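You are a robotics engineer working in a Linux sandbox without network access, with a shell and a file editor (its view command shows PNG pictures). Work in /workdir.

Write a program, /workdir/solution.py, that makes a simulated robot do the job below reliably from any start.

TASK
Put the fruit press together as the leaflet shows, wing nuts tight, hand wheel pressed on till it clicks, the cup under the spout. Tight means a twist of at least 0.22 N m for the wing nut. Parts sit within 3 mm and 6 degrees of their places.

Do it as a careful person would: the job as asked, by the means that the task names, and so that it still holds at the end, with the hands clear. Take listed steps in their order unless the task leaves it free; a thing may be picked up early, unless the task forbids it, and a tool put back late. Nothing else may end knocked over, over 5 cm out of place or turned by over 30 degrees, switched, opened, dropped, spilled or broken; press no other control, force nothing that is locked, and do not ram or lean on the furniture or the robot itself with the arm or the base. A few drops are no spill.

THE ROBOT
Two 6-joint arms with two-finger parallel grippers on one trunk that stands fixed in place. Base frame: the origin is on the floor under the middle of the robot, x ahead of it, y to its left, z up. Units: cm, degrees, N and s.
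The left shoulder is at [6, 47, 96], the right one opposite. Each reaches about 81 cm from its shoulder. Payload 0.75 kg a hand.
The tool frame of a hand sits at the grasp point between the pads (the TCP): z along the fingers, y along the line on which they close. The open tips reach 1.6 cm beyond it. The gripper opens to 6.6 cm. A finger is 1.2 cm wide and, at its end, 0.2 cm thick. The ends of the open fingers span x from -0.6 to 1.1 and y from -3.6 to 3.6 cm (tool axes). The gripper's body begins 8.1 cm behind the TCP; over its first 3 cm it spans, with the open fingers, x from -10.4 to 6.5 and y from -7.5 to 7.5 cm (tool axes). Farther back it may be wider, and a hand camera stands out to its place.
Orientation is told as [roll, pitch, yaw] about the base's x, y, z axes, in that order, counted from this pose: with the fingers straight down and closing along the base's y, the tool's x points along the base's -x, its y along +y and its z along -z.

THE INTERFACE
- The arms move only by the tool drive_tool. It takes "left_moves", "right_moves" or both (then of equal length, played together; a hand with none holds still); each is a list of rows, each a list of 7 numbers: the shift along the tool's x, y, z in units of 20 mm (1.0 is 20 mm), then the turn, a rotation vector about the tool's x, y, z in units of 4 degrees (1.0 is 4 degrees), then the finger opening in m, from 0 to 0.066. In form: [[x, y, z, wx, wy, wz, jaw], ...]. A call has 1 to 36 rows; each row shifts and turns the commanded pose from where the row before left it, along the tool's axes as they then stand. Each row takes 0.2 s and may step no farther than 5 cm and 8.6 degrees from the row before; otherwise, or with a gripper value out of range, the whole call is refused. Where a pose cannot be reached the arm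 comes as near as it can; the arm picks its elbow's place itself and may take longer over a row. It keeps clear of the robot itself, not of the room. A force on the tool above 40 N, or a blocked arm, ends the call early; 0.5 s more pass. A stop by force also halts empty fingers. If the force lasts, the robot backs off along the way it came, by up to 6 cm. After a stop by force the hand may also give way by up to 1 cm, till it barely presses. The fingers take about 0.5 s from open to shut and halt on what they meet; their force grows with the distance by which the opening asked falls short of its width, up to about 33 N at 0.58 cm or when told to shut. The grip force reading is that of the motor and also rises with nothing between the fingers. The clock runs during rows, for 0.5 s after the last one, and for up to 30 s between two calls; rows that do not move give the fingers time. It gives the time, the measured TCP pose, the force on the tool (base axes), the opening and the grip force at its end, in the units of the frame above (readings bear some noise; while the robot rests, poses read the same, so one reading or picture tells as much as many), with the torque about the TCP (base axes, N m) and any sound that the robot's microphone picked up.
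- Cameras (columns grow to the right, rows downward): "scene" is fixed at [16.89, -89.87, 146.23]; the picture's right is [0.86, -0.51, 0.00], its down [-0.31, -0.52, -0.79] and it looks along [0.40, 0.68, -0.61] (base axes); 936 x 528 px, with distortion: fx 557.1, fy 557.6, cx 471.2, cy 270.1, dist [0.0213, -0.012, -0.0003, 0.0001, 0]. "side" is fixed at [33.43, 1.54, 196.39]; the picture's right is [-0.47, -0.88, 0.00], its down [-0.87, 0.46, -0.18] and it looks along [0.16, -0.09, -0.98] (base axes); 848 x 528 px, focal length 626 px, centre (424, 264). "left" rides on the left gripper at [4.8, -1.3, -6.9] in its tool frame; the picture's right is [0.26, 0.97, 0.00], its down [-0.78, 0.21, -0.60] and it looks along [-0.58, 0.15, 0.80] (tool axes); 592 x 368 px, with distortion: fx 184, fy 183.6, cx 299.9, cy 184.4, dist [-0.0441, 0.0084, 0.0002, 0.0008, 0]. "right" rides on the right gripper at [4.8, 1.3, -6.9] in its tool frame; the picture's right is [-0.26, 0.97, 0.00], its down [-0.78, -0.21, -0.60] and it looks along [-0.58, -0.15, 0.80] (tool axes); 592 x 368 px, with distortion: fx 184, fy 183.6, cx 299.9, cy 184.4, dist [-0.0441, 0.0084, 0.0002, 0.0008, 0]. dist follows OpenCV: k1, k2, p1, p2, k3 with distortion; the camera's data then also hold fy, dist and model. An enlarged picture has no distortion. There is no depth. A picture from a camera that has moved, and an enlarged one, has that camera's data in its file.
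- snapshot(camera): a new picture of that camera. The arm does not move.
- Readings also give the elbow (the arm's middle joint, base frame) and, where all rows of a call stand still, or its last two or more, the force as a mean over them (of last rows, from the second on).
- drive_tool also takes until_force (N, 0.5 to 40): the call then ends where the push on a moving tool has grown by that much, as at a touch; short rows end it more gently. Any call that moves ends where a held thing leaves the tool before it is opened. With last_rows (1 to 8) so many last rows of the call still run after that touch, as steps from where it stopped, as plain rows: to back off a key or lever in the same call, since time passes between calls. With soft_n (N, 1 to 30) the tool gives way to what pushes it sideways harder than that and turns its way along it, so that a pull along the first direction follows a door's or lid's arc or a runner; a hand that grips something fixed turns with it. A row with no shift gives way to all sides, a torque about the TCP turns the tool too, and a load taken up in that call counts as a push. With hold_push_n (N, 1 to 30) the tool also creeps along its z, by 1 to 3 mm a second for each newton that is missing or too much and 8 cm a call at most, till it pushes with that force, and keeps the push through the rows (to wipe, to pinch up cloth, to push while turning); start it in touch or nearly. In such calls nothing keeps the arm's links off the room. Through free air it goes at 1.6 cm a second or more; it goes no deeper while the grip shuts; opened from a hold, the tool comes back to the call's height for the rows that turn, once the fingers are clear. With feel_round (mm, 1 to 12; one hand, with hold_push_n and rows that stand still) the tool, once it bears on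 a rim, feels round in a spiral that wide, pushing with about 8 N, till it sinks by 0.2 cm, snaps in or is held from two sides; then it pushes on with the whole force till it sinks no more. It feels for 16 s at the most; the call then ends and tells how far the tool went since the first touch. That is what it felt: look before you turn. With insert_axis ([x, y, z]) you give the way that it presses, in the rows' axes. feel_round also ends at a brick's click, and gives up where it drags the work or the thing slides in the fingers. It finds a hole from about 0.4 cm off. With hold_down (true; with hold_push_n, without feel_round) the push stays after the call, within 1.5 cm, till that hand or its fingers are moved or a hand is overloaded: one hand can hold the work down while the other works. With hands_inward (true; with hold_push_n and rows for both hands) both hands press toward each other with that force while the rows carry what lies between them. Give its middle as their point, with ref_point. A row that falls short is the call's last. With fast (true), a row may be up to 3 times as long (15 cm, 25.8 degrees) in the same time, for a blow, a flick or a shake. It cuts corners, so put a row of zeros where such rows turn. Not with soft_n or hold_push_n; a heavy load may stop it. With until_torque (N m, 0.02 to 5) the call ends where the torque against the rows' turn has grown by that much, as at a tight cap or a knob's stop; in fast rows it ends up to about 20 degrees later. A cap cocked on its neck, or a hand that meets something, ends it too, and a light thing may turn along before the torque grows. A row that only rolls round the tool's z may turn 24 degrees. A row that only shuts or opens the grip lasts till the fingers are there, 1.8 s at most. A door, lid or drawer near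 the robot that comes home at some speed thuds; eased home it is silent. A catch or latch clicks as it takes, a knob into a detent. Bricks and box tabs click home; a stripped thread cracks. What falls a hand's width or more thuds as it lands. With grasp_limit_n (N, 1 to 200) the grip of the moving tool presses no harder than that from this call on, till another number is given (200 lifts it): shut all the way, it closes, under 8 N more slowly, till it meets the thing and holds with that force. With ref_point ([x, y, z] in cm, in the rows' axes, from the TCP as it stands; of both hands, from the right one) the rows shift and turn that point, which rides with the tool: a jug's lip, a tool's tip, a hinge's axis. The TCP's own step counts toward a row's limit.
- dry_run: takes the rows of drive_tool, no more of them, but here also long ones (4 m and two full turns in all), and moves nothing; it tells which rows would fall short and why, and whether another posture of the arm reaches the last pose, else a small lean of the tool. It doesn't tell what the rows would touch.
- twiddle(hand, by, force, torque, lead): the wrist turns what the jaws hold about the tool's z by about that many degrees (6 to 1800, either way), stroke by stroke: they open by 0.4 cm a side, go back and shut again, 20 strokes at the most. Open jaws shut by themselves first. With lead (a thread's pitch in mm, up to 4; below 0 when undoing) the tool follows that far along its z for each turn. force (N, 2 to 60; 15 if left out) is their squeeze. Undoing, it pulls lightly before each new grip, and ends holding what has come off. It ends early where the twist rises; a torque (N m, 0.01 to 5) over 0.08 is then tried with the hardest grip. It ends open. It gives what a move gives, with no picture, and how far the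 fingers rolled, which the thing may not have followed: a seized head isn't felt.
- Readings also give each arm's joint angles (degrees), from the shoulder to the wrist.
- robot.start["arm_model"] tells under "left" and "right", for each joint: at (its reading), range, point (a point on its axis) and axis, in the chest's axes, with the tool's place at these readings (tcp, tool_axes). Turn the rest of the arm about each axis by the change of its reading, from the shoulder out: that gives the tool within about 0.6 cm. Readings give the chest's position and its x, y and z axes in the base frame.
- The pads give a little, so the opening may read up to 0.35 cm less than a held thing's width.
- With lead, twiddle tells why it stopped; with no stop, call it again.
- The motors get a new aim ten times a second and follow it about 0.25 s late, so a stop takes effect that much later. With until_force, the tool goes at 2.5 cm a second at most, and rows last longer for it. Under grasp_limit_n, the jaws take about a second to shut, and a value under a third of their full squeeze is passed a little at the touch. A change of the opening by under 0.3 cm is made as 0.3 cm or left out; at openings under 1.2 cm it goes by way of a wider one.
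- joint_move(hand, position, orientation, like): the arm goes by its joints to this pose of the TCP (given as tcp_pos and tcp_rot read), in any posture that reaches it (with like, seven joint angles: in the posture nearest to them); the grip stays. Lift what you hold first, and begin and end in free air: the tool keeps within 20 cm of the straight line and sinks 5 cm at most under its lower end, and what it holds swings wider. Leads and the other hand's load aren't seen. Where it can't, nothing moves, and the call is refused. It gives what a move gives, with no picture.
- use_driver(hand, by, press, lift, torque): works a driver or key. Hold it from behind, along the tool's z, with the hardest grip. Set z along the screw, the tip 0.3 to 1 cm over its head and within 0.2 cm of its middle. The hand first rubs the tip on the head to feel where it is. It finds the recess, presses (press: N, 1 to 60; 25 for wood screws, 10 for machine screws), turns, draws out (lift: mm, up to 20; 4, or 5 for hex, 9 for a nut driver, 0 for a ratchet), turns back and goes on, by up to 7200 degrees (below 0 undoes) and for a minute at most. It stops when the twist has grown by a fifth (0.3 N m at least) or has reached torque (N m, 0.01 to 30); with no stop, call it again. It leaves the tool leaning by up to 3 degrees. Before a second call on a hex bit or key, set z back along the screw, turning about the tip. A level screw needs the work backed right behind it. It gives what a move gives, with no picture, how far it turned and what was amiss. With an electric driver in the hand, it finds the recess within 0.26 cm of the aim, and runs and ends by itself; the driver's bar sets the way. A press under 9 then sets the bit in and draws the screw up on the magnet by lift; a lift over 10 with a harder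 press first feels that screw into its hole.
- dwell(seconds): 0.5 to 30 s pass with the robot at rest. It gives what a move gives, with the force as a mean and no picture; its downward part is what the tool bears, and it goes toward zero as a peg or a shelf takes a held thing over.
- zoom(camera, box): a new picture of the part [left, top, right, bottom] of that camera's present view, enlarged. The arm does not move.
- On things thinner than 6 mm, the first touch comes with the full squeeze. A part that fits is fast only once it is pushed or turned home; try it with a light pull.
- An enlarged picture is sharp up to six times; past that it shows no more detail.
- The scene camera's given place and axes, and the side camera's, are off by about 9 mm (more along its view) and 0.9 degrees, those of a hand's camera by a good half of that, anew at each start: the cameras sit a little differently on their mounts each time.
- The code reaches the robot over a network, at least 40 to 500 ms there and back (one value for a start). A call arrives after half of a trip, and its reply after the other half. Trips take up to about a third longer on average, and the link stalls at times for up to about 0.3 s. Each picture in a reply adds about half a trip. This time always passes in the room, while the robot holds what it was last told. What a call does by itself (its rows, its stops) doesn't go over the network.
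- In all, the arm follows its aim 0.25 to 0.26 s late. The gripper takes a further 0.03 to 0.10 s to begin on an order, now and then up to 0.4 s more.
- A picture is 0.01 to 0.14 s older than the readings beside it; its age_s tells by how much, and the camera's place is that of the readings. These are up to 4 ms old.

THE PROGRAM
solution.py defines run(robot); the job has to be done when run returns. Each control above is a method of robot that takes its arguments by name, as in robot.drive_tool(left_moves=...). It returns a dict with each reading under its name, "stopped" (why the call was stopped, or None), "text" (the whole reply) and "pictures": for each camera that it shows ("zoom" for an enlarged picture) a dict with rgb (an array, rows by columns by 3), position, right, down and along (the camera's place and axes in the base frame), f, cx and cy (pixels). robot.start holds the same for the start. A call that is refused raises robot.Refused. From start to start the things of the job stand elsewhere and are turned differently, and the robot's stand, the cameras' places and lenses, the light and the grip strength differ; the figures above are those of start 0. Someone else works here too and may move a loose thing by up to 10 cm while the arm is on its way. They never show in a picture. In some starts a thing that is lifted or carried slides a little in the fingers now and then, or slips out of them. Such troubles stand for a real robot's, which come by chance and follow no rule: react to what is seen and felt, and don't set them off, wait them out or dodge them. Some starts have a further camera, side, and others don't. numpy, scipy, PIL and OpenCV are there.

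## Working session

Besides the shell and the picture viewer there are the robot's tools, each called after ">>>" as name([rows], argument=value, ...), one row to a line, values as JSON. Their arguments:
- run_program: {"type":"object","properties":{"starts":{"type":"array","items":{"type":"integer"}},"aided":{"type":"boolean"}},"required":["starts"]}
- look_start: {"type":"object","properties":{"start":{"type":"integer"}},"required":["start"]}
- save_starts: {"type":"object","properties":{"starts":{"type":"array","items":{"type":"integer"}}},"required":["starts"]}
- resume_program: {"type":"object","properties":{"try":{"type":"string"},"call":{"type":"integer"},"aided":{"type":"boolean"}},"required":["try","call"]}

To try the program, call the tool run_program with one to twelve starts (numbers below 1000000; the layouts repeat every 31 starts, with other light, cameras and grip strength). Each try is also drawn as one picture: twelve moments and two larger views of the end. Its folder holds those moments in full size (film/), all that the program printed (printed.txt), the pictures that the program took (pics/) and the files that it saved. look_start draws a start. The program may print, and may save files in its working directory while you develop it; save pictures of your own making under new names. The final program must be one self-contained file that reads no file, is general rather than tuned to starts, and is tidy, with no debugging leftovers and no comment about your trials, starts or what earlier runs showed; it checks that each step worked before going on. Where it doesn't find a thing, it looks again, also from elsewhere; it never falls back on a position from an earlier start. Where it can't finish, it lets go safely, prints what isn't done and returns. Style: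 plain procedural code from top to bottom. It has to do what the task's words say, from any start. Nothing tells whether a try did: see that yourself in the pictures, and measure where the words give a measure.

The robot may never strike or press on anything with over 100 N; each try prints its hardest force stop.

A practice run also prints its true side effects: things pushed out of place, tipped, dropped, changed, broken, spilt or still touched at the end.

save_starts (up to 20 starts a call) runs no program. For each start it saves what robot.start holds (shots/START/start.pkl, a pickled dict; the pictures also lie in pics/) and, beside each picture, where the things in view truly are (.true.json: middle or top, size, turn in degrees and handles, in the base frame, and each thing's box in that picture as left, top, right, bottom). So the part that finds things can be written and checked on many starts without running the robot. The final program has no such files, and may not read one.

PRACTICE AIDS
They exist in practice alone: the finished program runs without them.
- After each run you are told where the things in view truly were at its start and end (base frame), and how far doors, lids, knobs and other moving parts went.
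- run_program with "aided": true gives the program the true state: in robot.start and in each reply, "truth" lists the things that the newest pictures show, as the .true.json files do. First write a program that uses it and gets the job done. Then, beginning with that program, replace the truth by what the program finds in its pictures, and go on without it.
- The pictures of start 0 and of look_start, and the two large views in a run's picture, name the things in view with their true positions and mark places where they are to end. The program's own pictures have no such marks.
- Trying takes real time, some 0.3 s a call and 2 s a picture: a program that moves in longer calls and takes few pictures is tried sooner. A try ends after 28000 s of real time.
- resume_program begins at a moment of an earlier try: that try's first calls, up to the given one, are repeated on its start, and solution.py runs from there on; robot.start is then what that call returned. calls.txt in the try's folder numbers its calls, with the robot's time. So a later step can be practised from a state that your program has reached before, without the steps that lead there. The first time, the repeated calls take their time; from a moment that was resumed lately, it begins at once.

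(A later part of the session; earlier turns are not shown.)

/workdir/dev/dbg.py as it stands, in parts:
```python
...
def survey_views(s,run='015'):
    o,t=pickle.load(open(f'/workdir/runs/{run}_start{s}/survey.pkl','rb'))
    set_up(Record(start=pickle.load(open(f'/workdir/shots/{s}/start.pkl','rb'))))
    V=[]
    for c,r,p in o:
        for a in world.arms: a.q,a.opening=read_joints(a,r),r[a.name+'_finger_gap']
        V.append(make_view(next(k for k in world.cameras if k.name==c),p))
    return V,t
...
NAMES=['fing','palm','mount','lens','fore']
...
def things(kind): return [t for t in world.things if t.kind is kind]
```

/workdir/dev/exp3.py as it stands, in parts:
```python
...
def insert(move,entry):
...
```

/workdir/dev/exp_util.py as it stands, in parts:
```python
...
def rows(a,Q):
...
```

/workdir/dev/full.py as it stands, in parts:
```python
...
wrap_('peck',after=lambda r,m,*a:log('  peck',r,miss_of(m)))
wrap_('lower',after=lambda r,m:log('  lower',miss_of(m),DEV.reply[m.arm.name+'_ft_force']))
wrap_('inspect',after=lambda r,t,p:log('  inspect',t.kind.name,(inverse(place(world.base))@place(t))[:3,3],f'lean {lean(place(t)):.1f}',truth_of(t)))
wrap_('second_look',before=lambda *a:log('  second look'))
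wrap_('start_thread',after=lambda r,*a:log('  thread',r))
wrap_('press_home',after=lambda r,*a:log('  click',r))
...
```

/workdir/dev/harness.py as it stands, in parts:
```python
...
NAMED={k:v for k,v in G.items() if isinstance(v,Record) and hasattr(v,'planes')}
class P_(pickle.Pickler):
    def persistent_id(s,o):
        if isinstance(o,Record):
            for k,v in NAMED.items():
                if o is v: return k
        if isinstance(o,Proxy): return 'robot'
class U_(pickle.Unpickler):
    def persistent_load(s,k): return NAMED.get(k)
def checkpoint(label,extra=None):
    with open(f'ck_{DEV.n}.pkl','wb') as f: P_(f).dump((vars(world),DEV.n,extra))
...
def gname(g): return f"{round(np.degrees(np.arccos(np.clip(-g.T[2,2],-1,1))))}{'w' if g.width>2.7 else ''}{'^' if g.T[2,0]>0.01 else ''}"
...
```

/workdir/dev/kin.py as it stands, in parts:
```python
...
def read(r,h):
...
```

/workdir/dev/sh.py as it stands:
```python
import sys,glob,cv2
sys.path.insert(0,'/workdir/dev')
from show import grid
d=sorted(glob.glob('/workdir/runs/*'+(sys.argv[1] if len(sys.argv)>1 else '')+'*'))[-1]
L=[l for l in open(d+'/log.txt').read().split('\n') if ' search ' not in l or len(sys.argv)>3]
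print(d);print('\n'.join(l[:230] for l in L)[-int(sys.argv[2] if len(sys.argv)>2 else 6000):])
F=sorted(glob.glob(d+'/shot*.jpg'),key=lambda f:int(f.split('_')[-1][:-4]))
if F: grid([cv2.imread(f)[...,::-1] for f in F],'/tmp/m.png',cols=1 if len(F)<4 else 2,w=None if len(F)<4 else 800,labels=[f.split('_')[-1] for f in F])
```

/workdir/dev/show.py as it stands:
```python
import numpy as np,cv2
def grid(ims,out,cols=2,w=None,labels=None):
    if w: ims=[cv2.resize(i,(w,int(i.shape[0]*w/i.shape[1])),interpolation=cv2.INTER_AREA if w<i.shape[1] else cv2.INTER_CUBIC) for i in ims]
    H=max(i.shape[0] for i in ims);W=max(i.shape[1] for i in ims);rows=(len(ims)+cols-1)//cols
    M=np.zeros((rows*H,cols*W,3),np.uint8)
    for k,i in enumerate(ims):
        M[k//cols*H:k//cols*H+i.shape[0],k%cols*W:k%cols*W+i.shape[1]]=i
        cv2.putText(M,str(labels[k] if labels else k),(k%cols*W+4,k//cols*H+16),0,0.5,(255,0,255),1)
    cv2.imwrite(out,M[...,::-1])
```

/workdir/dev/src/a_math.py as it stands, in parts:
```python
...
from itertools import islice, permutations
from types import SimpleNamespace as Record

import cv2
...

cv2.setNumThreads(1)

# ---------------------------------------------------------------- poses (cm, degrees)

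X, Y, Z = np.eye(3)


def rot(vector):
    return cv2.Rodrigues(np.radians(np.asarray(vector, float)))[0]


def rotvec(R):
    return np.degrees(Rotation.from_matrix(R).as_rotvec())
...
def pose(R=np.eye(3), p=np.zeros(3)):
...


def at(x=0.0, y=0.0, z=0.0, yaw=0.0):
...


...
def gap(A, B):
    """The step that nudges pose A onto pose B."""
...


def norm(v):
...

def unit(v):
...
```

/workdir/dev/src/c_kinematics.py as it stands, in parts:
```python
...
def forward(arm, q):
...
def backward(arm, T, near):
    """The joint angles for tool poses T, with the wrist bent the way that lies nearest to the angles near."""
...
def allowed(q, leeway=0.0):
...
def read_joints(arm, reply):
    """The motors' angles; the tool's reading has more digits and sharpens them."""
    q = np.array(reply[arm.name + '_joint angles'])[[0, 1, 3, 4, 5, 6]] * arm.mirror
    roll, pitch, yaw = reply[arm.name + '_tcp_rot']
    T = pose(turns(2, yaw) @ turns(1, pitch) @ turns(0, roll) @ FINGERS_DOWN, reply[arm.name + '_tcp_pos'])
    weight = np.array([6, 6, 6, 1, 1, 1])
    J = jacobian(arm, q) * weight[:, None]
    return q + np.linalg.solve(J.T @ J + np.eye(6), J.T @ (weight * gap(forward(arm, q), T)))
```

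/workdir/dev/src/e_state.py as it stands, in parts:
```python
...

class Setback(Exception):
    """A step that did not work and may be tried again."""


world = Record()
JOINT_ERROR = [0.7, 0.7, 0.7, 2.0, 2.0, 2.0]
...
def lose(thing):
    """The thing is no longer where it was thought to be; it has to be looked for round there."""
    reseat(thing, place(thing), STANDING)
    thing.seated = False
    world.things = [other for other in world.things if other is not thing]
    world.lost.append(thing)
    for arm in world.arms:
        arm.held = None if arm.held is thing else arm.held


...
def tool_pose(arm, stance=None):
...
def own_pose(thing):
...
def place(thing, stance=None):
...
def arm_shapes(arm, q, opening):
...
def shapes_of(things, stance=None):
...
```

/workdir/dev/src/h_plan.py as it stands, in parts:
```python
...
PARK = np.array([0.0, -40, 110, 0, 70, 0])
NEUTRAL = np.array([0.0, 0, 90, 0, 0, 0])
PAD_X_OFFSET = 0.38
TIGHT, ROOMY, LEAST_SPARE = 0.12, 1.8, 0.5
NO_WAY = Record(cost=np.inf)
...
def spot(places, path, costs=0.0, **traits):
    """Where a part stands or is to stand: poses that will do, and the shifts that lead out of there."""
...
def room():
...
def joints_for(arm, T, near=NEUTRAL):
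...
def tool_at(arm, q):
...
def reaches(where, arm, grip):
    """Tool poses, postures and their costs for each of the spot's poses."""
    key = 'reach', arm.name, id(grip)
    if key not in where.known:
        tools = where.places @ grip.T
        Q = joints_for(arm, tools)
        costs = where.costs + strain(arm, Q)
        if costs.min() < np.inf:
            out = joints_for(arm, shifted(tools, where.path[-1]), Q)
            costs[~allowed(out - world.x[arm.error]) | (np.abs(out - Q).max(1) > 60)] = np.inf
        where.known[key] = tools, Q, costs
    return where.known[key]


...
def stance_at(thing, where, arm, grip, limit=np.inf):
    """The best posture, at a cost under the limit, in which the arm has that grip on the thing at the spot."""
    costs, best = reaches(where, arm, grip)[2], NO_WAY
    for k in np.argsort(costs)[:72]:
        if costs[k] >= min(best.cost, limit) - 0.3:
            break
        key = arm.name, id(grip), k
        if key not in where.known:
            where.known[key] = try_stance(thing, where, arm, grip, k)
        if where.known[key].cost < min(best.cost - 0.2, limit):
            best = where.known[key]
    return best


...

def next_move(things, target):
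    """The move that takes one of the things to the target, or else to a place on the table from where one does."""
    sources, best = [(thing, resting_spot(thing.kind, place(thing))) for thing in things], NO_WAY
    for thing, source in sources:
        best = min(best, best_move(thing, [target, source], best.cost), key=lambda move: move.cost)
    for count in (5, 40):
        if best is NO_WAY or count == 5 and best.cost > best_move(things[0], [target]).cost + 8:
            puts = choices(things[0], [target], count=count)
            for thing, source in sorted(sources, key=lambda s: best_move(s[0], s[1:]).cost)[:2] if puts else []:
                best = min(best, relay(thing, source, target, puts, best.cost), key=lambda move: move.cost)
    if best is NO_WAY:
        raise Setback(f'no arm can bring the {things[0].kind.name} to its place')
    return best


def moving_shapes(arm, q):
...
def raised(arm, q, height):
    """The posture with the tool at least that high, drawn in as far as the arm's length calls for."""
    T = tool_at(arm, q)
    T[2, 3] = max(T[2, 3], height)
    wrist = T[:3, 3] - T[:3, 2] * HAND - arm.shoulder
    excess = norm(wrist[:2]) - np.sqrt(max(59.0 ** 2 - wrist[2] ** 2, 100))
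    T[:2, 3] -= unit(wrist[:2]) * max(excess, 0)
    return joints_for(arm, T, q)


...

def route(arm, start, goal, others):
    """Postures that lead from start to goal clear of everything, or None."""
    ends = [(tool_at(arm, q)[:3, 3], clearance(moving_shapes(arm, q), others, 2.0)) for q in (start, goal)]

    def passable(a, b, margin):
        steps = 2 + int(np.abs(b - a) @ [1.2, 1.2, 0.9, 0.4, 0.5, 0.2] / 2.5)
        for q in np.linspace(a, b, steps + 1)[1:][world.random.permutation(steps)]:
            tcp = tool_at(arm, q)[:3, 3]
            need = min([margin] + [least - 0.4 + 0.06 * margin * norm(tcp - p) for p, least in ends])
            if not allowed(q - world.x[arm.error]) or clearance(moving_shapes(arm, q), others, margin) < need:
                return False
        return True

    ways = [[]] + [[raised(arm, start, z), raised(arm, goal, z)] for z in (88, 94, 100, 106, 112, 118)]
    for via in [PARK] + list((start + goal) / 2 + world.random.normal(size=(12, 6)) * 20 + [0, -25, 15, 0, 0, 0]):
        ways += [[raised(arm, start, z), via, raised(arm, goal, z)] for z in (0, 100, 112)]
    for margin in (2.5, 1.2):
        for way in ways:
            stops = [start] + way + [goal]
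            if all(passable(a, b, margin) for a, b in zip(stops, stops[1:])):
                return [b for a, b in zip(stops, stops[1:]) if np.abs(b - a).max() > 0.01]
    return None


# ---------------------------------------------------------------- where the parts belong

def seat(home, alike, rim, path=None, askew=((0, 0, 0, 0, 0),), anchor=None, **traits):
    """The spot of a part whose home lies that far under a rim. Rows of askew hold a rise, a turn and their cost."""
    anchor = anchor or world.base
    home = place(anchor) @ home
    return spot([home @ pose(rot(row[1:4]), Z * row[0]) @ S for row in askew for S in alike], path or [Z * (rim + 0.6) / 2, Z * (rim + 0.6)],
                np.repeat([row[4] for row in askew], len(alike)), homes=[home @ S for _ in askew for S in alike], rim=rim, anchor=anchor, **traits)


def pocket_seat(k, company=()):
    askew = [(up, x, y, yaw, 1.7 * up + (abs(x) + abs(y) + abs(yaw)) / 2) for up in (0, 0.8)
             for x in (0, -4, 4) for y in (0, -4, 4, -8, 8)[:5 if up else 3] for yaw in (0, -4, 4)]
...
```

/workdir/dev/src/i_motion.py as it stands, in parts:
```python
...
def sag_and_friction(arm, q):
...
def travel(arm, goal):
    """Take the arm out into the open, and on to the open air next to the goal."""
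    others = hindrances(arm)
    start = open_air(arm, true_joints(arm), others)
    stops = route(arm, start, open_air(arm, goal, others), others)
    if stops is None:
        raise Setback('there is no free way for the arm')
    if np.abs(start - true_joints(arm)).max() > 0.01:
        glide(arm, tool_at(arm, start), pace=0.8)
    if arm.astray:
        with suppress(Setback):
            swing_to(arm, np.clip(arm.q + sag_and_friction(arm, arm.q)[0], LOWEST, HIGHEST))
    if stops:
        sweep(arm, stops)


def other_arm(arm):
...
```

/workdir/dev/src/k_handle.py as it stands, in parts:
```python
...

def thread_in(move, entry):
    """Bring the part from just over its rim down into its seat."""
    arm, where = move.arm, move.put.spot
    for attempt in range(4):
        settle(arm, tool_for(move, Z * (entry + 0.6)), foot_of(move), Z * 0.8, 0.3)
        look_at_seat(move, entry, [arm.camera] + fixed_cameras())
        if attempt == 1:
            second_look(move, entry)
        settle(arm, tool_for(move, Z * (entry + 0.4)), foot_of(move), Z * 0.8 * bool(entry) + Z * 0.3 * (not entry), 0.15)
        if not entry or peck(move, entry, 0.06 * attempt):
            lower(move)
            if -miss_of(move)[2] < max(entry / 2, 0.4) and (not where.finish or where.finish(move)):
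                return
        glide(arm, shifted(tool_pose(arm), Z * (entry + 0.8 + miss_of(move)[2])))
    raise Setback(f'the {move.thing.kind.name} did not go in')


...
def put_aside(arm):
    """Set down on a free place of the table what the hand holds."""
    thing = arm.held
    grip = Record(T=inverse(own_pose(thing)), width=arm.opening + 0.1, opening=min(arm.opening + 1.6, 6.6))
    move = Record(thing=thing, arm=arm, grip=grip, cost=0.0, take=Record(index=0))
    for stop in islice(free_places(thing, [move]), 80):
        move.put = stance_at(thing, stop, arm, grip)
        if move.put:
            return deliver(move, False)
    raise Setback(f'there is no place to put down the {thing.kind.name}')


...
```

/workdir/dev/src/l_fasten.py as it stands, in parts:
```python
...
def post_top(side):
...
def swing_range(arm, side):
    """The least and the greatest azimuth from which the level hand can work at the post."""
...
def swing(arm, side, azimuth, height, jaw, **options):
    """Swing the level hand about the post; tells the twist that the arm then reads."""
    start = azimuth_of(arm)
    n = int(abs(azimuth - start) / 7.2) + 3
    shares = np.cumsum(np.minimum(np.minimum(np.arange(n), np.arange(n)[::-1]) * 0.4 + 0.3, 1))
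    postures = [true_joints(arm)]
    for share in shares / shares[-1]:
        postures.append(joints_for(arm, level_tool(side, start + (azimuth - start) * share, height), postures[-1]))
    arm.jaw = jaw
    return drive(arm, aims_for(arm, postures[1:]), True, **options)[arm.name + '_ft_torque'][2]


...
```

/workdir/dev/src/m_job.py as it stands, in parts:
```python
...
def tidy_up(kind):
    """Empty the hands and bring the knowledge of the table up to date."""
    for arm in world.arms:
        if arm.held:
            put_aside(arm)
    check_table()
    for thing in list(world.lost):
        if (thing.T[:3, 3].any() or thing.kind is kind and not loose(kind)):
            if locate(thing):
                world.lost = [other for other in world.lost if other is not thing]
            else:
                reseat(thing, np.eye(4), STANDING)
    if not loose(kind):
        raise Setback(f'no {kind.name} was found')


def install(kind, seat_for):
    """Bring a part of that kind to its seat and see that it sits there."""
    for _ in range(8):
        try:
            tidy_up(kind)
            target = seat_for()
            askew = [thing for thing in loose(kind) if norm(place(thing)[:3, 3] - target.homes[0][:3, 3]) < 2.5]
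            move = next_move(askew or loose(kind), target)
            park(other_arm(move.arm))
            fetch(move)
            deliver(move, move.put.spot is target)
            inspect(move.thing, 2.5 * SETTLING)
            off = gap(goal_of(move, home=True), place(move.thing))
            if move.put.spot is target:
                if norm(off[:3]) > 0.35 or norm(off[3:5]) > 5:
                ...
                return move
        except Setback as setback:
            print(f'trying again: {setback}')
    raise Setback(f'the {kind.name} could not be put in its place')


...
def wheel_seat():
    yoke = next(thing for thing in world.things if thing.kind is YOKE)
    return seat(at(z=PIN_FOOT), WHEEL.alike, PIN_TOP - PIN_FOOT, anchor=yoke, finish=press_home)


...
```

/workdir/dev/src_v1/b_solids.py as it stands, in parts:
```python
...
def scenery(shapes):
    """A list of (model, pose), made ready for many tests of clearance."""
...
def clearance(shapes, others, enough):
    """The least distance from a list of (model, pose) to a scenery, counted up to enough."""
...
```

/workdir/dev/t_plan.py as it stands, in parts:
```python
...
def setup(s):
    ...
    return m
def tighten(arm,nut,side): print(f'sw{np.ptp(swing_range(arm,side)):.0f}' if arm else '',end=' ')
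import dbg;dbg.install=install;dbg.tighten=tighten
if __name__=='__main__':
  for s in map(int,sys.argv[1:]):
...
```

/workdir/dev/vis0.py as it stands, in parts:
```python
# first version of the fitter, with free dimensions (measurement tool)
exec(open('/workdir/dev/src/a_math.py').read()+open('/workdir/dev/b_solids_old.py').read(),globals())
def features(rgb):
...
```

```bash
cd /workdir/dev; python - <<'E'
import re
s=open('src/a_math.py').read()
s=s.replace("from types import SimpleNamespace as Record\n","")
s=s.replace('''cv2.setNumThreads(1)
''','''cv2.setNumThreads(1)


class Record:
    def __init__(self, **fields):
        vars(self).update(fields)


class Setback(Exception):
    """A step that did not work and may be tried again."""

''')
open('src/a_math.py','w').write(s)
s=open('src/e_state.py').read()
s=s.replace('''class Setback(Exception):
    """A step that did not work and may be tried again."""


''','')
s=s.replace("    world.things = [other for other in world.things if other is not thing]\n","    world.things.remove(thing)\n")
open('src/e_state.py','w').write(s)
s=open('src/h_plan.py').read()
s=s.replace("key = 'reach', arm.name, id(grip)","key = arm, grip").replace("key = arm.name, id(grip), k","key = arm, grip, k")
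open('src/h_plan.py','w').write(s)
s=open('src/m_job.py').read()
s=s.replace("world.lost = [other for other in world.lost if other is not thing]","world.lost.remove(thing)")
open('src/m_job.py','w').write(s)
s=open('src/k_handle.py').read()
s=s.replace("        if move.put:\n","        if move.put is not NO_WAY:\n")
open('src/k_handle.py','w').write(s)
s=open('harness.py').read()
s=s.replace("class P_(pickle.Pickler):","NAMED['NO_WAY']=NO_WAY\nclass P_(pickle.Pickler):")
s=s.replace("    def persistent_load(s,k): return NAMED.get(k)","    def persistent_load(s,k): return NAMED.get(k)\n    def find_class(s,m,n): return Record if n in('Record','SimpleNamespace') else super().find_class(m,n)")
open('harness.py','w').write(s)
E
cat > mock.py <<'E'
# offline test of the whole job: ideal arms, stubbed vision, collision audit of every row
from t_plan import *
import dbg,traceback,importlib
G=vars(dbg);src={}
for f in ('l_fasten','m_job'): exec(compile(open(f'/workdir/dev/src/{f}.py').read(),f'/workdir/dev/src/{f}.py','exec'),G)
M=Record(width={},out=[],worst={},calls=0,pics=0,label='',rows=0)
def note(s): print(s,end=' ',flush=True)
class Fake:
    class Refused(Exception): pass
    def __init__(s): s.cmd={a.name:a.q+sag_and_friction(a,a.q)[0] for a in world.arms};s.q={a.name:a.q.copy() for a in world.arms};s.gap={'left':6.6,'right':6.6}
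    def go(s,a,aim):
        s.cmd[a.name]=aim;sag,fr=sag_and_friction(a,s.q[a.name]);s.q[a.name]=np.clip(s.q[a.name],aim-sag-fr,aim-sag+fr);M.rows+=1
        if AUDIT: audit(a,s.q[a.name],s.gap[a.name])
    def reply(s,text=''):
        M.calls+=1;r=dict(t=0,stopped=None,text=text)
        for a in world.arms:
            q=s.q[a.name];T=forward(a,q)
            r.update({a.name+'_joint angles':np.insert(q*a.mirror,2,0),a.name+'_tcp_pos':T[:3,3],a.name+'_tcp_rot':Rotation.from_matrix(T[:3,:3]@FINGERS_DOWN).as_euler('xyz',degrees=True),
                      a.name+'_finger_gap':s.gap[a.name],a.name+'_ft_torque':[0,0,M.twist()],a.name+'_ft_force':[0,0,0]})
        return r
    def drive_tool(s,**k):
        a=next(a for a in world.arms if a.name+'_moves' in k);rows=np.array(k[a.name+'_moves']);T=forward(a,s.cmd[a.name])
        if not 1<=len(rows)<=36 or norm(rows[:,:3]).max()*2>5 or norm(rows[:,3:6]).max()*4>8.6 or not np.isfinite(rows).all():
            note(f'REFUSED[{len(rows)} {norm(rows[:,:3]).max()*2:.1f} {norm(rows[:,3:6]).max()*4:.1f} {sys._getframe(3).f_code.co_name}/{sys._getframe(4).f_code.co_name}]');raise s.Refused
        for r in rows:
            T=T@pose(rot(r[3:6]*4),r[:3]*2);s.gap[a.name]=r[6]*100 if r[6]>0 else M.width[a.name]
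            s.go(a,backward(a,T,s.cmd[a.name]))
        return s.reply('snap')
    def joint_move(s,hand,position,orientation,like):
        a=next(a for a in world.arms if a.name==hand);s.go(a,np.delete(like,2)*a.mirror);return s.reply()
M.twist=lambda:0.0
AUDIT=True
def audit(a,q,gap_):
    if M.label in('tighten','press_home','start_thread') and M.rows%5: return
    sh=arm_shapes(a,q,gap_)[:5]
    o=other_arm(a);T=[t for t in world.things if t is not a.held and not (t is M.thing and M.label in ('fetch','deliver','tighten'))]
    O=shapes_of(T)+room()+arm_shapes(o,o.q,o.opening);names=[t.kind.name for t in T]+['table','wall','trunk']+['other']*6
    if a.held and M.label not in('thread_in','lower','fetch','press_home','start_thread'): sh.append((a.held.kind,tool_at(a,q)@own_pose(a.held)))
    if clearance(sh,scenery(O),0.1)<-0.12:
        d,n=min((clearance([x],scenery([y]),1),(NAMES+['held'])[i]+'/'+names[j]) for i,x in enumerate(sh) for j,y in enumerate(O))
        f=sys._getframe(3);st=[]
        while f and len(st)<7: st.append(f.f_code.co_name);f=f.f_back
        key=M.thing.kind.name[:3]+':'+n+'@'+'<'.join([x for x in st if x not in('drive','follow','call','w')][:2])
        M.worst[key]=min(M.worst.get(key,0),d)
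def wrap_(name,before=None,after=None):
    f=G[name]
    def w(*a,**k):
        old,M.label=M.label,name
        if before: before(*a,**k)
        try: r=f(*a,**k)
        finally: M.label=old
        return after(r,*a,**k) if after else r
    G[name]=w
def bf(m): M.width[m.arm.name]=m.grip.width-0.15;M.thing=m.thing
wrap_('fetch',bf)
for n in('thread_in','lower','press_home','deliver'): wrap_(n)
def st(r,m,side,low):
    m.put.spot.homes=[post_top(side)@at(z=-PILOT,yaw=low+94)];m.put.way,m.put.opening=-4.5*tool_pose(m.arm)[:3,2],5.2;return True
_st=G['start_thread']
def start_thread(m,side,low):
    g=G['glide'];n=[0]
    def once(*a,**k):
        n[0]+=1
        if n[0]==1: g(*a,**k)
    G['glide']=once
    try: return _st(m,side,low)
    finally: G['glide']=g
G['start_thread']=start_thread;wrap_('start_thread')
def bt(arm,nut,side):
    n=[0];M.width[arm.name]=0.9;M.thing=nut;note(f'sw{np.ptp(swing_range(arm,side)):.0f}')
    def tw(): n[0]+=1;return 0.0 if n[0]<25 else 1.0
    M.twist=tw
def at_(r,*a): M.twist=lambda:0.0
wrap_('tighten',bt,at_)
def nm(m,th,tg):
    if m.put.spot is not tg or m.cost>10: note(f'{m.thing.kind.name[:3]}:{m.arm.name[0]}{gname(m.grip)}:{m.cost:.0f}'+'>'*(m.put.spot is not tg))
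    return m
wrap_('next_move',after=nm)
def tv(c,p=None): M.pics+=1;return Record(camera=c)
G.update(take_view=tv,fit=lambda t,v,l=0:True,measure=lambda t,v:None,survey=lambda:None,set_up=lambda r:None,print=lambda s:note('{'+s.replace('trying again: ','')+'}'))
def prepare(s):
    setup(s);world.robot=Fake();M.worst={};M.calls=M.pics=M.rows=0;M.thing=world.base
    for a in world.arms: a.aim=world.robot.cmd[a.name]
if __name__=='__main__':
  for s in map(int,sys.argv[1:]):
    prepare(s);t0=time.process_time();print(s,place(world.base)[:2,3],end=' ')
    try: G['run'](world.robot)
    except Exception: traceback.print_exc(limit=-4)
    print(f'| {M.calls} calls {M.rows} rows {M.pics} pics',round(time.process_time()-t0),'s',{k:round(float(v),1) for k,v in M.worst.items()} or '',flush=True)
E
timeout 500 python mock.py 24
```

```text
24 [50.  0.] {there is no free way for the arm} sw128 sw128 | 508 calls 3504 rows 226 pics 65 s {'sta:fing/stave@glide<lower': -0.2, 'sta:fing/stave@rest<let_go': -0.2, 'sta:held/table@rest<let_go': -0.4, 'hoo:held/stave@rest<let_go': -0.4, 'sle:held/base@rest<let_go': -0.3, 'yok:held/base@rest<let_go': -0.6, 'whe:held/yoke@rest<let_go': -1.0, 'cup:held/table@rest<let_go': -0.2}
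```

```bash
cd /workdir/dev; python - <<'E'
s=open('mock.py').read()
s=s.replace("print=lambda s:note('{'+s.replace('trying again: ','')+'}'))","print=lambda s:note('{'+s.replace('trying again: ','')+' '+M.thing.kind.name+'@'+'>'.join(f.name for f in traceback.extract_tb(sys.exc_info()[2]) if f.name not in('w','install','<lambda>','run'))+'}'))")
s=s.replace("M.label not in('thread_in','lower','fetch',","M.label not in('let_go','thread_in','lower','fetch',").replace("for n in('thread_in',","for n in('let_go','thread_in',").replace("M.label in ('fetch','deliver','tighten')","M.label in ('fetch','deliver','tighten','let_go')")
open('mock.py','w').write(s)
E
timeout 500 python mock.py 24 & timeout 500 python mock.py 22; wait
```

```text
22 [50.  0.] {there is no free way for the arm stave@deliver>near>travel} 24 [50.  0.] {there is no free way for the arm stave@deliver>near>travel} sw128 sw128 | 508 calls 3504 rows 226 pics 64 s {'sta:fing/stave@glide<lower': -0.2, 'sta:fing/stave@rest<let_go': -0.2}
sw126 sw128 | 512 calls 3521 rows 220 pics 69 s {'sta:fing/stave@glide<lower': -0.2, 'sta:fing/stave@rest<let_go': -0.2, 'cup:fing/base@run_up<settle': -0.2}
```

```bash
cd /workdir/dev; cat > /tmp/t2.py <<'E'
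import sys;sys.path.insert(0,'/workdir/dev')
from mock import *
_r=G['route']
def route(arm,start,goal,others):
    r=_r(arm,start,goal,others)
    if r is None:
        print('\nstart',start,tool_at(arm,start)[:3,3],clearance(moving_shapes(arm,start),others,5),allowed(start),'\ngoal',goal,tool_at(arm,goal)[:3,3],clearance(moving_shapes(arm,goal),others,5),allowed(goal));sys.exit()
    return r
G['route']=route
_n=G['near']
def near(arm,T,way,q):
    M.near=(T,way,q);_n(arm,T,way,q)
G['near']=near
prepare(24)
try: G['run'](world.robot)
except SystemExit: print(M.near)
E
python /tmp/t2.py
```

```text
start [-32.58  54.16  49.12  27.25 109.    41.75] [50.1  29.07 86.98] 2.2430111468596445 True 
goal [-55.38  34.89  74.21  43.62  52.96 103.03] [47.98  5.53 92.53] 1.6117642286147662 True
(array([[ 0.74, -0.  ,  0.67, 49.32],
       [-0.  , -1.  , -0.  ,  5.53],
       [ 0.67, -0.  , -0.74, 87.52],
       [ 0.  ,  0.  ,  0.  ,  1.  ]]), array([0.  , 0.  , 3.52]), array([-54.15,  40.34,  74.57,  46.82,  48.05,  98.73]))
```

```bash
cd /workdir/dev; cat > /tmp/t2.py <<'E'
import sys;sys.path.insert(0,'/workdir/dev')
from mock import *
_r=G['route']
def route(arm,start,goal,others):
    r=_r(arm,start,goal,others)
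    if r is None:
        for z in (94,100,106):
            st=[start,raised(arm,start,z),raised(arm,goal,z),goal];print(z,st[1],st[2])
            for a,b in zip(st,st[1:]): print('  ',np.array([clearance(moving_shapes(arm,q),others,5) for q in np.linspace(a,b,9)]))
        sys.exit()
    return r
G['route']=route
prepare(24)
G['run'](world.robot)
E
python /tmp/t2.py
```

```text
94 [-32.58  50.9   41.83  29.45 118.29  47.21] [-55.38  33.93  72.95  42.51  54.58 104.91]
   [2.24 2.44 2.42 2.4  2.4  2.41 2.42 2.45 2.48]
   [ 2.48  0.25 -0.4   0.92  0.84  0.93 -0.26 -0.3   1.61]
   [1.61 1.61 1.61 1.61 1.6  1.61 1.61 1.61 1.61]
100 [-32.58  47.19  37.36  32.05 125.33  52.13] [-55.38  31.18  65.95  38.58  62.   112.36]
   [2.24 2.47 2.49 2.55 2.65 2.93 3.26 4.48 5.  ]
   [ 5.    5.    5.    5.    5.    2.98  1.05 -0.11  3.41]
   [3.41 2.56 1.63 1.44 1.43 1.44 1.47 1.53 1.61]
106 [-32.58  40.91  37.36  34.75 130.57  56.51] [-55.38  30.79  55.12  35.63  70.96 119.73]
   [2.24 2.58 2.76 2.79 3.42 5.   5.   5.   5.  ]
   [5.   5.   5.   5.   5.   3.94 2.91 3.18 3.89]
   [3.89 3.57 3.65 3.67 2.83 1.16 1.11 1.31 1.61]
```

```bash
cd /workdir/dev; python - <<'E'
s=open('src/h_plan.py').read()
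a=s.index('def route(');b=s.index('# ---------------------------------------------------------------- where the parts belong')
s=s[:a]+'''def route(arm, start, goal, others):
    """Postures that lead from start to goal clear of everything: straight, over the top, or found by trial."""
    ends = [(tool_at(arm, q)[:3, 3], clearance(moving_shapes(arm, q), others, 2.0)) for q in (start, goal)]

    def passable(a, b, margin):
        steps = 2 + int(np.abs(b - a) @ REACHES / 2.5)
        for q in np.linspace(a, b, steps + 1)[1:][world.random.permutation(steps)]:
            tcp = tool_at(arm, q)[:3, 3]
            need = min([margin] + [least - 0.4 + 0.06 * margin * norm(tcp - p) for p, least in ends])
            if not allowed(q - world.x[arm.error], 0.5) or clearance(moving_shapes(arm, q), others, margin) < need:
                return False
        return True

    for margin in (2.5, 1.5):
        for way in [[]] + [[raised(arm, start, z), raised(arm, goal, z)] for z in (88, 94, 100, 106, 112, 120)]:
            stops = [start] + way + [goal]
            if all(passable(a, b, margin) for a, b in zip(stops, stops[1:])):
                return [b for a, b in zip(stops, stops[1:]) if np.abs(b - a).max() > 0.01]
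    trees = [[start]], [[goal]]
    for k in range(800):
        own, aim = trees[k % 2], (start + goal + PARK) / 3 + world.random.normal(size=6) * 35
        path = min(own, key=lambda path: np.abs(path[-1] - aim) @ REACHES)
        q = path[-1] + (aim - path[-1]) * min(world.random.uniform(3, 25) / (np.abs(aim - path[-1]) @ REACHES), 1)
        if passable(path[-1], q, 1.5):
            own.append(path + [q])
            rest = min(trees[1 - k % 2], key=lambda path: np.abs(path[-1] - q) @ REACHES)
            if passable(q, rest[-1], 1.5):
                left, stops = (own[-1] + rest[::-1])[::-1 if k % 2 else 1], []
                while len(left) > 1:
                    left = left[next(i for i in range(len(left) - 1, 0, -1) if i == 1 or passable(left[0], left[i], 1.5)):]
                    stops.append(left[0])
                return stops
    raise Setback('there is no free way for the arm')


'''+s[b:]
s=s.replace('''    T[:2, 3] -= unit(wrist[:2]) * max(excess, 0)
    return joints_for(arm, T, q)''','''    T[:2, 3] -= unit(wrist[:2]) * max(excess, 0)
    return np.clip(joints_for(arm, T, q), LOWEST + world.x[arm.error], HIGHEST + world.x[arm.error])''')
s=s.replace("PAD_X_OFFSET = 0.38\n","REACHES = np.array([1.2, 1.2, 0.9, 0.4, 0.5, 0.2])\nPAD_X_OFFSET = 0.38\n")
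open('src/h_plan.py','w').write(s)
s=open('src/i_motion.py').read()
s=s.replace('''    if stops is None:
        raise Setback('there is no free way for the arm')
''','')
open('src/i_motion.py','w').write(s)
E
timeout 500 python mock.py 24 & timeout 500 python mock.py 1; wait; cat > cfg.py <<'E'
CK='/workdir/runs/042_start24/ck_47.pkl'
STOP=15
E
```

```text
1 [50.  5.] sw124 sw130 | 483 calls 3305 rows 208 pics 54 s {'sle:held/base@glide<deliver': -0.2}
24 [50.  0.] sw128 sw128 | 485 calls 3348 rows 220 pics 65 s {'sta:fing/stave@glide<lower': -0.2, 'sta:fing/stave@rest<let_go': -0.2}
```

>>> resume_program(try="042_start24", call=47, aided=true)

```text
start 24: the program ran to its end; ended at 1006 s after 498 calls; force stops 0; side effects: none; picture: runs/043_start24/film.png
truly, at the start (base frame, cm): oak stave middle [46.8, 39.7, 79.3], turned -73.0 degrees; oak stave middle [48.3, 34.7, 79.3], turned -73.0 degrees; oak stave middle [49.9, 29.7, 79.3], turned -73.0 degrees; oak stave middle [51.4, 24.8, 79.3], turned -73.0 degrees; oak stave middle [52.9, 19.8, 79.3], turned -73.0 degrees; oak stave middle [42.9, -15.0, 79.3], turned -92.0 degrees; oak stave middle [42.7, -20.1, 79.3], turned -92.0 degrees; oak stave middle [42.5, -25.3, 79.3], turned -92.0 degrees; oak stave middle [42.3, -30.5, 79.3], turned -92.0 degrees; oak stave middle [42.1, -35.7, 79.3], turned -92.0 degrees; post sleeve middle [30.8, 30.0, 77.0], turned 165.0 degrees; post sleeve middle [29.5, 10.4, 77.0], turned -160.0 degrees; strainer disc middle [36.3, 45.8, 75.5], turned 2.0 degrees; basket hoop middle [56.7, -22.2, 74.7], turned -113.0 degrees; press yoke middle [67.0, 37.6, 79.3], turned -68.0 degrees; enamel juice cup middle [33.4, 22.0, 75.9], turned 28.0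 degrees
truly, at the end (base frame, cm): oak stave middle [44.7, -1.7, 84.1], turned -72.0 degrees; oak stave middle [50.0, 5.6, 84.1], turned -180.0 degrees; oak stave middle [46.7, -4.5, 84.1], turned -36.0 degrees; oak stave middle [53.3, -4.5, 84.1], turned -144.0 degrees; oak stave middle [53.3, 4.5, 84.1], turned -36.0 degrees; oak stave middle [46.7, 4.5, 84.1], turned -144.0 degrees; oak stave middle [55.3, -1.7, 84.1], turned 72.0 degrees; oak stave middle [50.0, -5.6, 84.1], turned 0.0 degrees; oak stave middle [44.7, 1.7, 84.1], turned -109.0 degrees; oak stave middle [55.3, 1.7, 84.1], turned -72.0 degrees; post sleeve middle [30.8, 30.0, 77.0], turned 165.0 degrees; post sleeve middle [49.9, 9.8, 88.8], turned -152.0 degrees; strainer disc middle [50.0, -0.1, 81.1], turned -14.0 degrees; basket hoop middle [50.1, -0.1, 88.2], turned -72.0 degrees; press yoke middle [67.0, 37.6, 79.3], turned -68.0 degrees; enamel juice cup middle [33.4, 22.0, 75.9], turned 28.0 degrees
```

```bash
cd /workdir/dev; python sh.py 043 12000
```

```text
/workdir/runs/043_start24
[49] MOVE strainer left 42 cost 1.5 [37.11 45.84] direct idx 29 open 3.58 3.58 t=0
[60]   held 1.48 [ 0.22 -0.03 -0.14  0.08  0.66 -0.07]
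[77]   peck True [-0.03 -0.02 -1.4 ]
[78]   lower [-0.06  0.09 -0.26] [-2.0, 1.8, 5.1]
[85]   misfit left strainer 167 q0.41 s1.0 [-0.03  0.02 -0.04  0.02 -0.06 -0.65]
[85]   inspect strainer [ 0.02 -0.08  5.64] lean 2.2 truth[50.  -0.1 81.1] est[50.67 -0.11 81.12]
[85] == CHECKPOINT 2 install real 167 cpu 4
[85] == CHECKPOINT 3 pocket_order real 192 cpu 29
[87] MOVE stave right 50w cost 3.0 [ 42.78 -35.47] direct idx 1 open 4.0 4.0 t=0
[99]   held 2.66 [ 0.03  0.14 -0.07 -0.49 -0.03 -1.07]
[113]   peck True [-0.13  0.05 -1.36]
[114]   lower [-0.22 -0.   -0.03] [-1.2, 0.3, 4.9]
[121]   inspect stave [5.37 1.68 5.5 ] lean 0.4 truth[55.4  1.7 84.1] est[55.93  1.73 83.99]
[121] == CHECKPOINT 4 install real 296 cpu 33
[123] MOVE stave left 24 cost 6.7 [53.67 20.05] direct idx 61 open 2.4 2.4 t=0
[134]   held 0.89 [ 0.   -0.02  0.03  0.1   0.15 -0.27]
[152]   peck True [-0.06 -0.06 -0.75]
[153]   lower [-0.01 -0.04  0.01] [6.8, -4.8, 5.7]
[159]   inspect stave [3.2  4.54 5.5 ] lean 0.4 truth[53.3  4.5 84.1] est[53.85  4.54 83.99]
[159] == CHECKPOINT 5 install real 392 cpu 39
[161] MOVE stave left 42w cost 3.2 [52.13 25.02] direct idx 1 open 4.0 4.0 t=0
[173]   held 2.7 [ 0.12 -0.16 -0.05  0.42 -0.04  0.28]
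[188]   peck True [-0.12  0.09 -1.53]
[189]   lower [-0.13  0.19 -0.02] [0.7, -1.3, 5.0]
[196]   inspect stave [ 3.21 -4.45  5.51] lean 0.2 truth[53.3 -4.5 84.1] est[53.82 -4.47 84.01]
[196] == CHECKPOINT 6 install real 477 cpu 44
[198] MOVE stave right 24^ cost 7.8 [ 43.31 -19.88] direct idx 18 open 2.4 2.4 t=0
[210]   held 0.89 [ 0.04  0.09 -0.03 -0.02  0.12 -0.22]
[226]   peck True [-0.16  0.01 -1.39]
[228]   lower [-0.42 -0.34 -0.18] [-4.3, -3.9, 7.9]
[235]   inspect stave [ 5.24 -1.72  5.49] lean 0.4 truth[55.3 -1.7 84.1] est[55.84 -1.7  84.  ]
[235] == CHECKPOINT 7 install real 573 cpu 51
[237] MOVE stave left 42^ cost 2.6 [49.07 34.96] direct idx 1 open 2.4 2.4 t=0
[249]   held 0.89 [ 0.01  0.06 -0.02  0.11 -0.05  0.01]
[264]   peck True [-0.14  0.02 -1.57]
[265]   lower [-0.22  0.03  0.03] [0.5, -1.1, 5.0]
[271]   inspect stave [0.08 5.66 5.43] lean 0.7 truth[50.   5.6 84.1] est[50.65  5.68 83.93]
[271] == CHECKPOINT 8 install real 670 cpu 59
[273] MOVE stave right 33^ cost 2.9 [ 43.13 -25.08] direct idx 0 open 2.4 2.4 t=0
[286]   held 0.89 [-0.03 -0.05 -0.1  -0.   -0.46  0.1 ]
[303]   peck True [-0.01 -0.   -1.57]
[306]   lower [-0.79 -0.09 -0.34] [-1.7, -2.9, 17.1]
[312]   inspect stave [-0.01 -5.57  5.59] lean 0.4 truth[50.  -5.6 84.1] est[50.57 -5.54 84.08]
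[312] == CHECKPOINT 9 install real 779 cpu 64
[316]   misfit scene rack 350 q0.22 s0.7 [ 0.   -0.02  0.   -0.01  0.   -0.  ]
[316]   misfit side rack 316 q0.28 s1.0 [-0.03 -0.01  0.   -0.    0.01 -0.01]
[316] MOVE stave right 33 cost 1.9 [ 43.49 -14.69] direct idx 1 open 2.4 2.4 t=0
[328]   held 0.89 [-0.01  0.08 -0.12  0.11 -0.29  0.21]
[341]   misfit scene stave 163 q0.37 s4.8 [-0.15 -0.07  0.1   0.54 -1.22 -0.15]
[344]   peck True [-0.06 -0.11 -1.43]
[345]   lower [-0.1  -0.14  0.04] [0.9, 1.0, 4.2]
[352]   inspect stave [-3.26  4.61  5.52] lean 1.1 truth[46.7  4.5 84.1] est[47.39  4.53 84.01]
[352] == CHECKPOINT 10 install real 874 cpu 68
[354] MOVE stave left 33 cost 2.0 [50.6  29.99] direct idx 0 open 2.4 2.4 t=0
[366]   held 0.89 [ 0.05  0.04 -0.02  0.1   0.11 -0.26]
[382]   peck True [-0.02  0.08 -1.49]
[383]   lower [-0.08  0.18 -0.02] [-0.3, -0.8, 8.2]
[390]   inspect stave [-3.34 -4.48  5.49] lean 0.2 truth[46.7 -4.5 84.1] est[47.29 -4.49 83.98]
[390] == CHECKPOINT 11 install real 963 cpu 72
[394]   misfit scene rack 350 q0.17 s0.5 [ 0.01 -0.   -0.01  0.    0.    0.  ]
[394]   misfit side rack 350 q0.23 s0.5 [-0.01  0.   -0.    0.01  0.01 -0.01]
[394] MOVE stave right 24 cost 1.6 [ 42.96 -30.28] direct idx 1 open 2.4 2.4 t=0
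[406]   held 0.89 [0.03 0.06 0.01 0.05 0.11 0.07]
[422]   peck True [ 0.06  0.03 -1.36]
[423]   lower [ 0.01 -0.03  0.  ] [-1.6, -0.4, 5.6]
[430]   inspect stave [-5.31  1.68  5.47] lean 0.1 truth[44.7  1.7 84.1] est[45.35  1.7  83.97]
[430] == CHECKPOINT 12 install real 1054 cpu 75
[432] MOVE stave left 24 cost 2.9 [47.54 39.93] direct idx 0 open 2.4 2.4 t=0
[444]   held 0.89 [-0.01  0.17 -0.12 -0.19 -0.14 -0.  ]
[460]   peck True [ 0.04  0.05 -1.51]
[461]   lower [-0.02  0.1  -0.03] [3.0, -0.7, 7.7]
[468]   inspect stave [-5.4  -1.69  5.53] lean 0.7 truth[44.7 -1.7 84.1] est[45.29 -1.71 84.02]
[468] == CHECKPOINT 13 install real 1140 cpu 79
[470] MOVE hoop right 16 cost 3.3 [ 57.22 -22.21] direct idx 7 open 3.24 3.24 t=0
[482]   held 1.85 [ 0.04  0.05 -0.07  0.1   0.03  0.04]
[498]   peck True [-0.02  0.01 -0.23]
[499]   lower [-0.12  0.08  0.12] [-7.8, -8.5, 0.7]
[507]   inspect hoop [ 0.09 -0.07 13.35] lean 0.3 truth[50.1 -0.1 88.2] est[50.73 -0.07 88.1 ]
[507] == CHECKPOINT 14 install real 1223 cpu 83
[509] MOVE sleeve left 12 cost 0.8 [30.21 10.53] direct idx 26 open 4.0 4.0 t=0
[522]   held 1.81 [-0.03  0.03  0.02 -0.21 -0.13  0.02]
[538]   peck True [ 0.1   0.04 -7.79]
[539]   lower [ 0.03  0.03 -0.02] [2.0, -2.2, 6.8]
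[545]   inspect sleeve [-0.04  9.79 11.81] lean 0.1 truth[49.9  9.8 88.8] est[50.63  9.8  88.81]
[545] == CHECKPOINT 15 install real 1306 cpu 85
[545] END real 1306 cpu 85
```

```bash
cd /workdir/dev; cat > cfg.py <<'E'
CK='/workdir/runs/043_start24/ck_545.pkl'
E
tail -2 /workdir/runs/043_start24/calls.txt | cut -c1-200; (nohup python mock.py 2 9 17 28 30 26 20 23 > /tmp/m1.txt 2>&1 &)
```

```text
544 1004.8 s zoom
545 1005.2 s zoom
```

>>> resume_program(try="043_start24", call=545, aided=true)

```text
start 24: the program ran to its end; ended at 1007 s after 0 calls; force stops 0; side effects: none; picture: runs/044_start24/film.png
truly, at the start (base frame, cm): oak stave middle [46.8, 39.7, 79.3], turned -73.0 degrees; oak stave middle [48.3, 34.7, 79.3], turned -73.0 degrees; oak stave middle [49.9, 29.7, 79.3], turned -73.0 degrees; oak stave middle [51.4, 24.8, 79.3], turned -73.0 degrees; oak stave middle [52.9, 19.8, 79.3], turned -73.0 degrees; oak stave middle [42.9, -15.0, 79.3], turned -92.0 degrees; oak stave middle [42.7, -20.1, 79.3], turned -92.0 degrees; oak stave middle [42.5, -25.3, 79.3], turned -92.0 degrees; oak stave middle [42.3, -30.5, 79.3], turned -92.0 degrees; oak stave middle [42.1, -35.7, 79.3], turned -92.0 degrees; post sleeve middle [30.8, 30.0, 77.0], turned 165.0 degrees; post sleeve middle [29.5, 10.4, 77.0], turned -160.0 degrees; strainer disc middle [36.3, 45.8, 75.5], turned 2.0 degrees; basket hoop middle [56.7, -22.2, 74.7], turned -113.0 degrees; press yoke middle [67.0, 37.6, 79.3], turned -68.0 degrees; enamel juice cup middle [33.4, 22.0, 75.9], turned 28.0 degrees
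truly, at the end (base frame, cm): oak stave middle [44.8, -1.6, 84.1], turned -71.0 degrees; oak stave middle [50.4, 5.6, 85.6], turned 176.0 degrees; oak stave middle [46.9, -4.4, 84.1], turned -36.0 degrees; oak stave middle [49.7, -2.6, 82.0], turned -126.0 degrees; oak stave middle [53.6, 4.6, 84.2], turned -36.0 degrees; oak stave middle [46.7, 4.5, 84.1], turned -144.0 degrees; oak stave middle [63.6, -5.0, 74.5], turned -175.0 degrees; oak stave middle [31.5, -20.0, 74.5], turned 150.0 degrees; oak stave middle [44.8, 1.7, 84.1], turned -109.0 degrees; oak stave middle [55.5, 1.8, 84.1], turned -72.0 degrees; post sleeve middle [30.8, 30.0, 77.0], turned 165.0 degrees; post sleeve middle [50.0, 9.8, 88.8], turned -152.0 degrees; strainer disc middle [50.0, 0.0, 81.1], turned -18.0 degrees; basket hoop middle [50.5, 0.0, 88.8], turned -73.0 degrees; press yoke middle [67.0, 37.6, 79.3], turned -68.0 degrees; enamel juice cup middle [33.4, 22.0, 75.9], turned 28.0 degrees
Traceback (most recent call last):
  File "/workdir/dev/harness.py", line 68, in guarded
    try: f(Proxy(robot))
         ~^^^^^^^^^^^^^^
  File "/workdir/dev/full.py", line 68, in main
    with suppress(Stop): harness.run(robot)
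                         ~~~~~~~~~~~^^^^^^^
  File "/workdir/dev/src/m_job.py", line 100, in run
    left[0][1]()
    ~~~~~~~~~~^^
  File "/workdir/dev/src/m_job.py", line 75, in fill_pockets
    order = pocket_order(loose(STAVE)[0])
                         ~~~~~~~~~~~~^^^
IndexError: list index out of range
```

```bash
cd /workdir/dev; python sh.py 044 12000; cat /tmp/m1.txt
```

```text
/workdir/runs/044_start24
[545] Traceback (most recent call last):
  File "/workdir/dev/harness.py", line 68, in guarded
    try: f(Proxy(robot))
         ~^^^^^^^^^^^^^^
  File "/workdir/dev/full.py", line 68, in main
    with suppress(Stop): harness.run(robot)
                         ~~~~~~~~~~~^^^^^^^
  File "/workdir/dev/src/m_job.py", line 100, in run
    left[0][1]()
    ~~~~~~~~~~^^
  File "/workdir/dev/src/m_job.py", line 75, in fill_pockets
    order = pocket_order(loose(STAVE)[0])
                         ~~~~~~~~~~~~^^^
IndexError: list index out of range

[545] SAY Traceback (most recent call last):
  File "/workdir/dev/harness.py", line 68, in guarded
    try: f(Proxy(robot))
         ~^^^^^^^^^^^^^^
  File "/workdir/dev/full.py", line 68, in main
    with suppress(Stop): harness.run(robot)
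                         ~~~~~~~~~~~^^^^^^^
  File "/workdir/dev/src/m_job.py", line 100, in run
    left[0][1]()
    ~~~~~~~~~~^^
  File "/workdir/dev/src/m_job.py", line 75, in fill_pockets
    order = pocket_order(loose(STAVE)[0])
                         ~~~~~~~~~~~~^^^
IndexError: list index out of range

[545] END real 990 cpu 1

2 [55. -5.] sta:r50w:10 sw128 sw120 | 488 calls 3367 rows 222 pics 60 s 
9 [55.  0.] sw124 sw124 | 487 calls 3301 rows 218 pics 70 s {'sta:fing/stave@glide<lower': -0.1, 'sta:fing/stave@rest<let_go': -0.1}
17 [60.  5.] sta:l66w:13 sw118 sw108 | 483 calls 3329 rows 235 pics 64 s 
28 [55.  0.] sw124 sw124 | 489 calls 3341 rows 210 pics 83 s {'sta:fing/stave@glide<lower': -0.1, 'sta:fing/stave@rest<let_go': -0.1}
30 [50.  0.] nut:r90w:13> sw128 nut:l70w^:13> sw126 | 532 calls 3689 rows 230 pics 68 s {'sta:fing/stave@glide<lower': -0.2, 'sta:fing/stave@rest<let_go': -0.2, 'nut:fing/table@glide<lower': -0.1, 'nut:fing/table@rest<let_go': -0.1, 'nut:fing/table@set_jaws<let_go': -0.1}
26 [60. -5.] sta:r58w:13 nut:r110w:15> sw108 nut:l110w:15> sw116 | 522 calls 3616 rows 258 pics 76 s {'nut:fing/table@glide<lower': -0.1, 'nut:fing/table@rest<let_go': -0.1, 'nut:fing/table@set_jaws<let_go': -0.1, 'cup:fing/base@run_up<settle': -0.2}
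20 [ 50. -10.] sta:l0:7> sw132 nut:r40w^:14> sw118 | 529 calls 3586 rows 215 pics 69 s {'nut:fing/table@glide<lower': -0.2, 'nut:fing/table@rest<let_go': -0.2, 'nut:fing/table@set_jaws<let_go': -0.2, 'cup:fing/base@run_up<settle': -0.2}
23 [50. -5.] sta:l0:7> sw132 nut:r40w^:14> sw124 | 525 calls 3600 rows 230 pics 70 s {'sta:fing/stave@glide<lower': -0.1, 'sta:fing/stave@rest<let_go': -0.1, 'yok:held/base@sweep<travel': -0.5, 'nut:fing/table@glide<lower': -0.2, 'nut:fing/table@rest<let_go': -0.2, 'nut:fing/table@set_jaws<let_go': -0.2}
```

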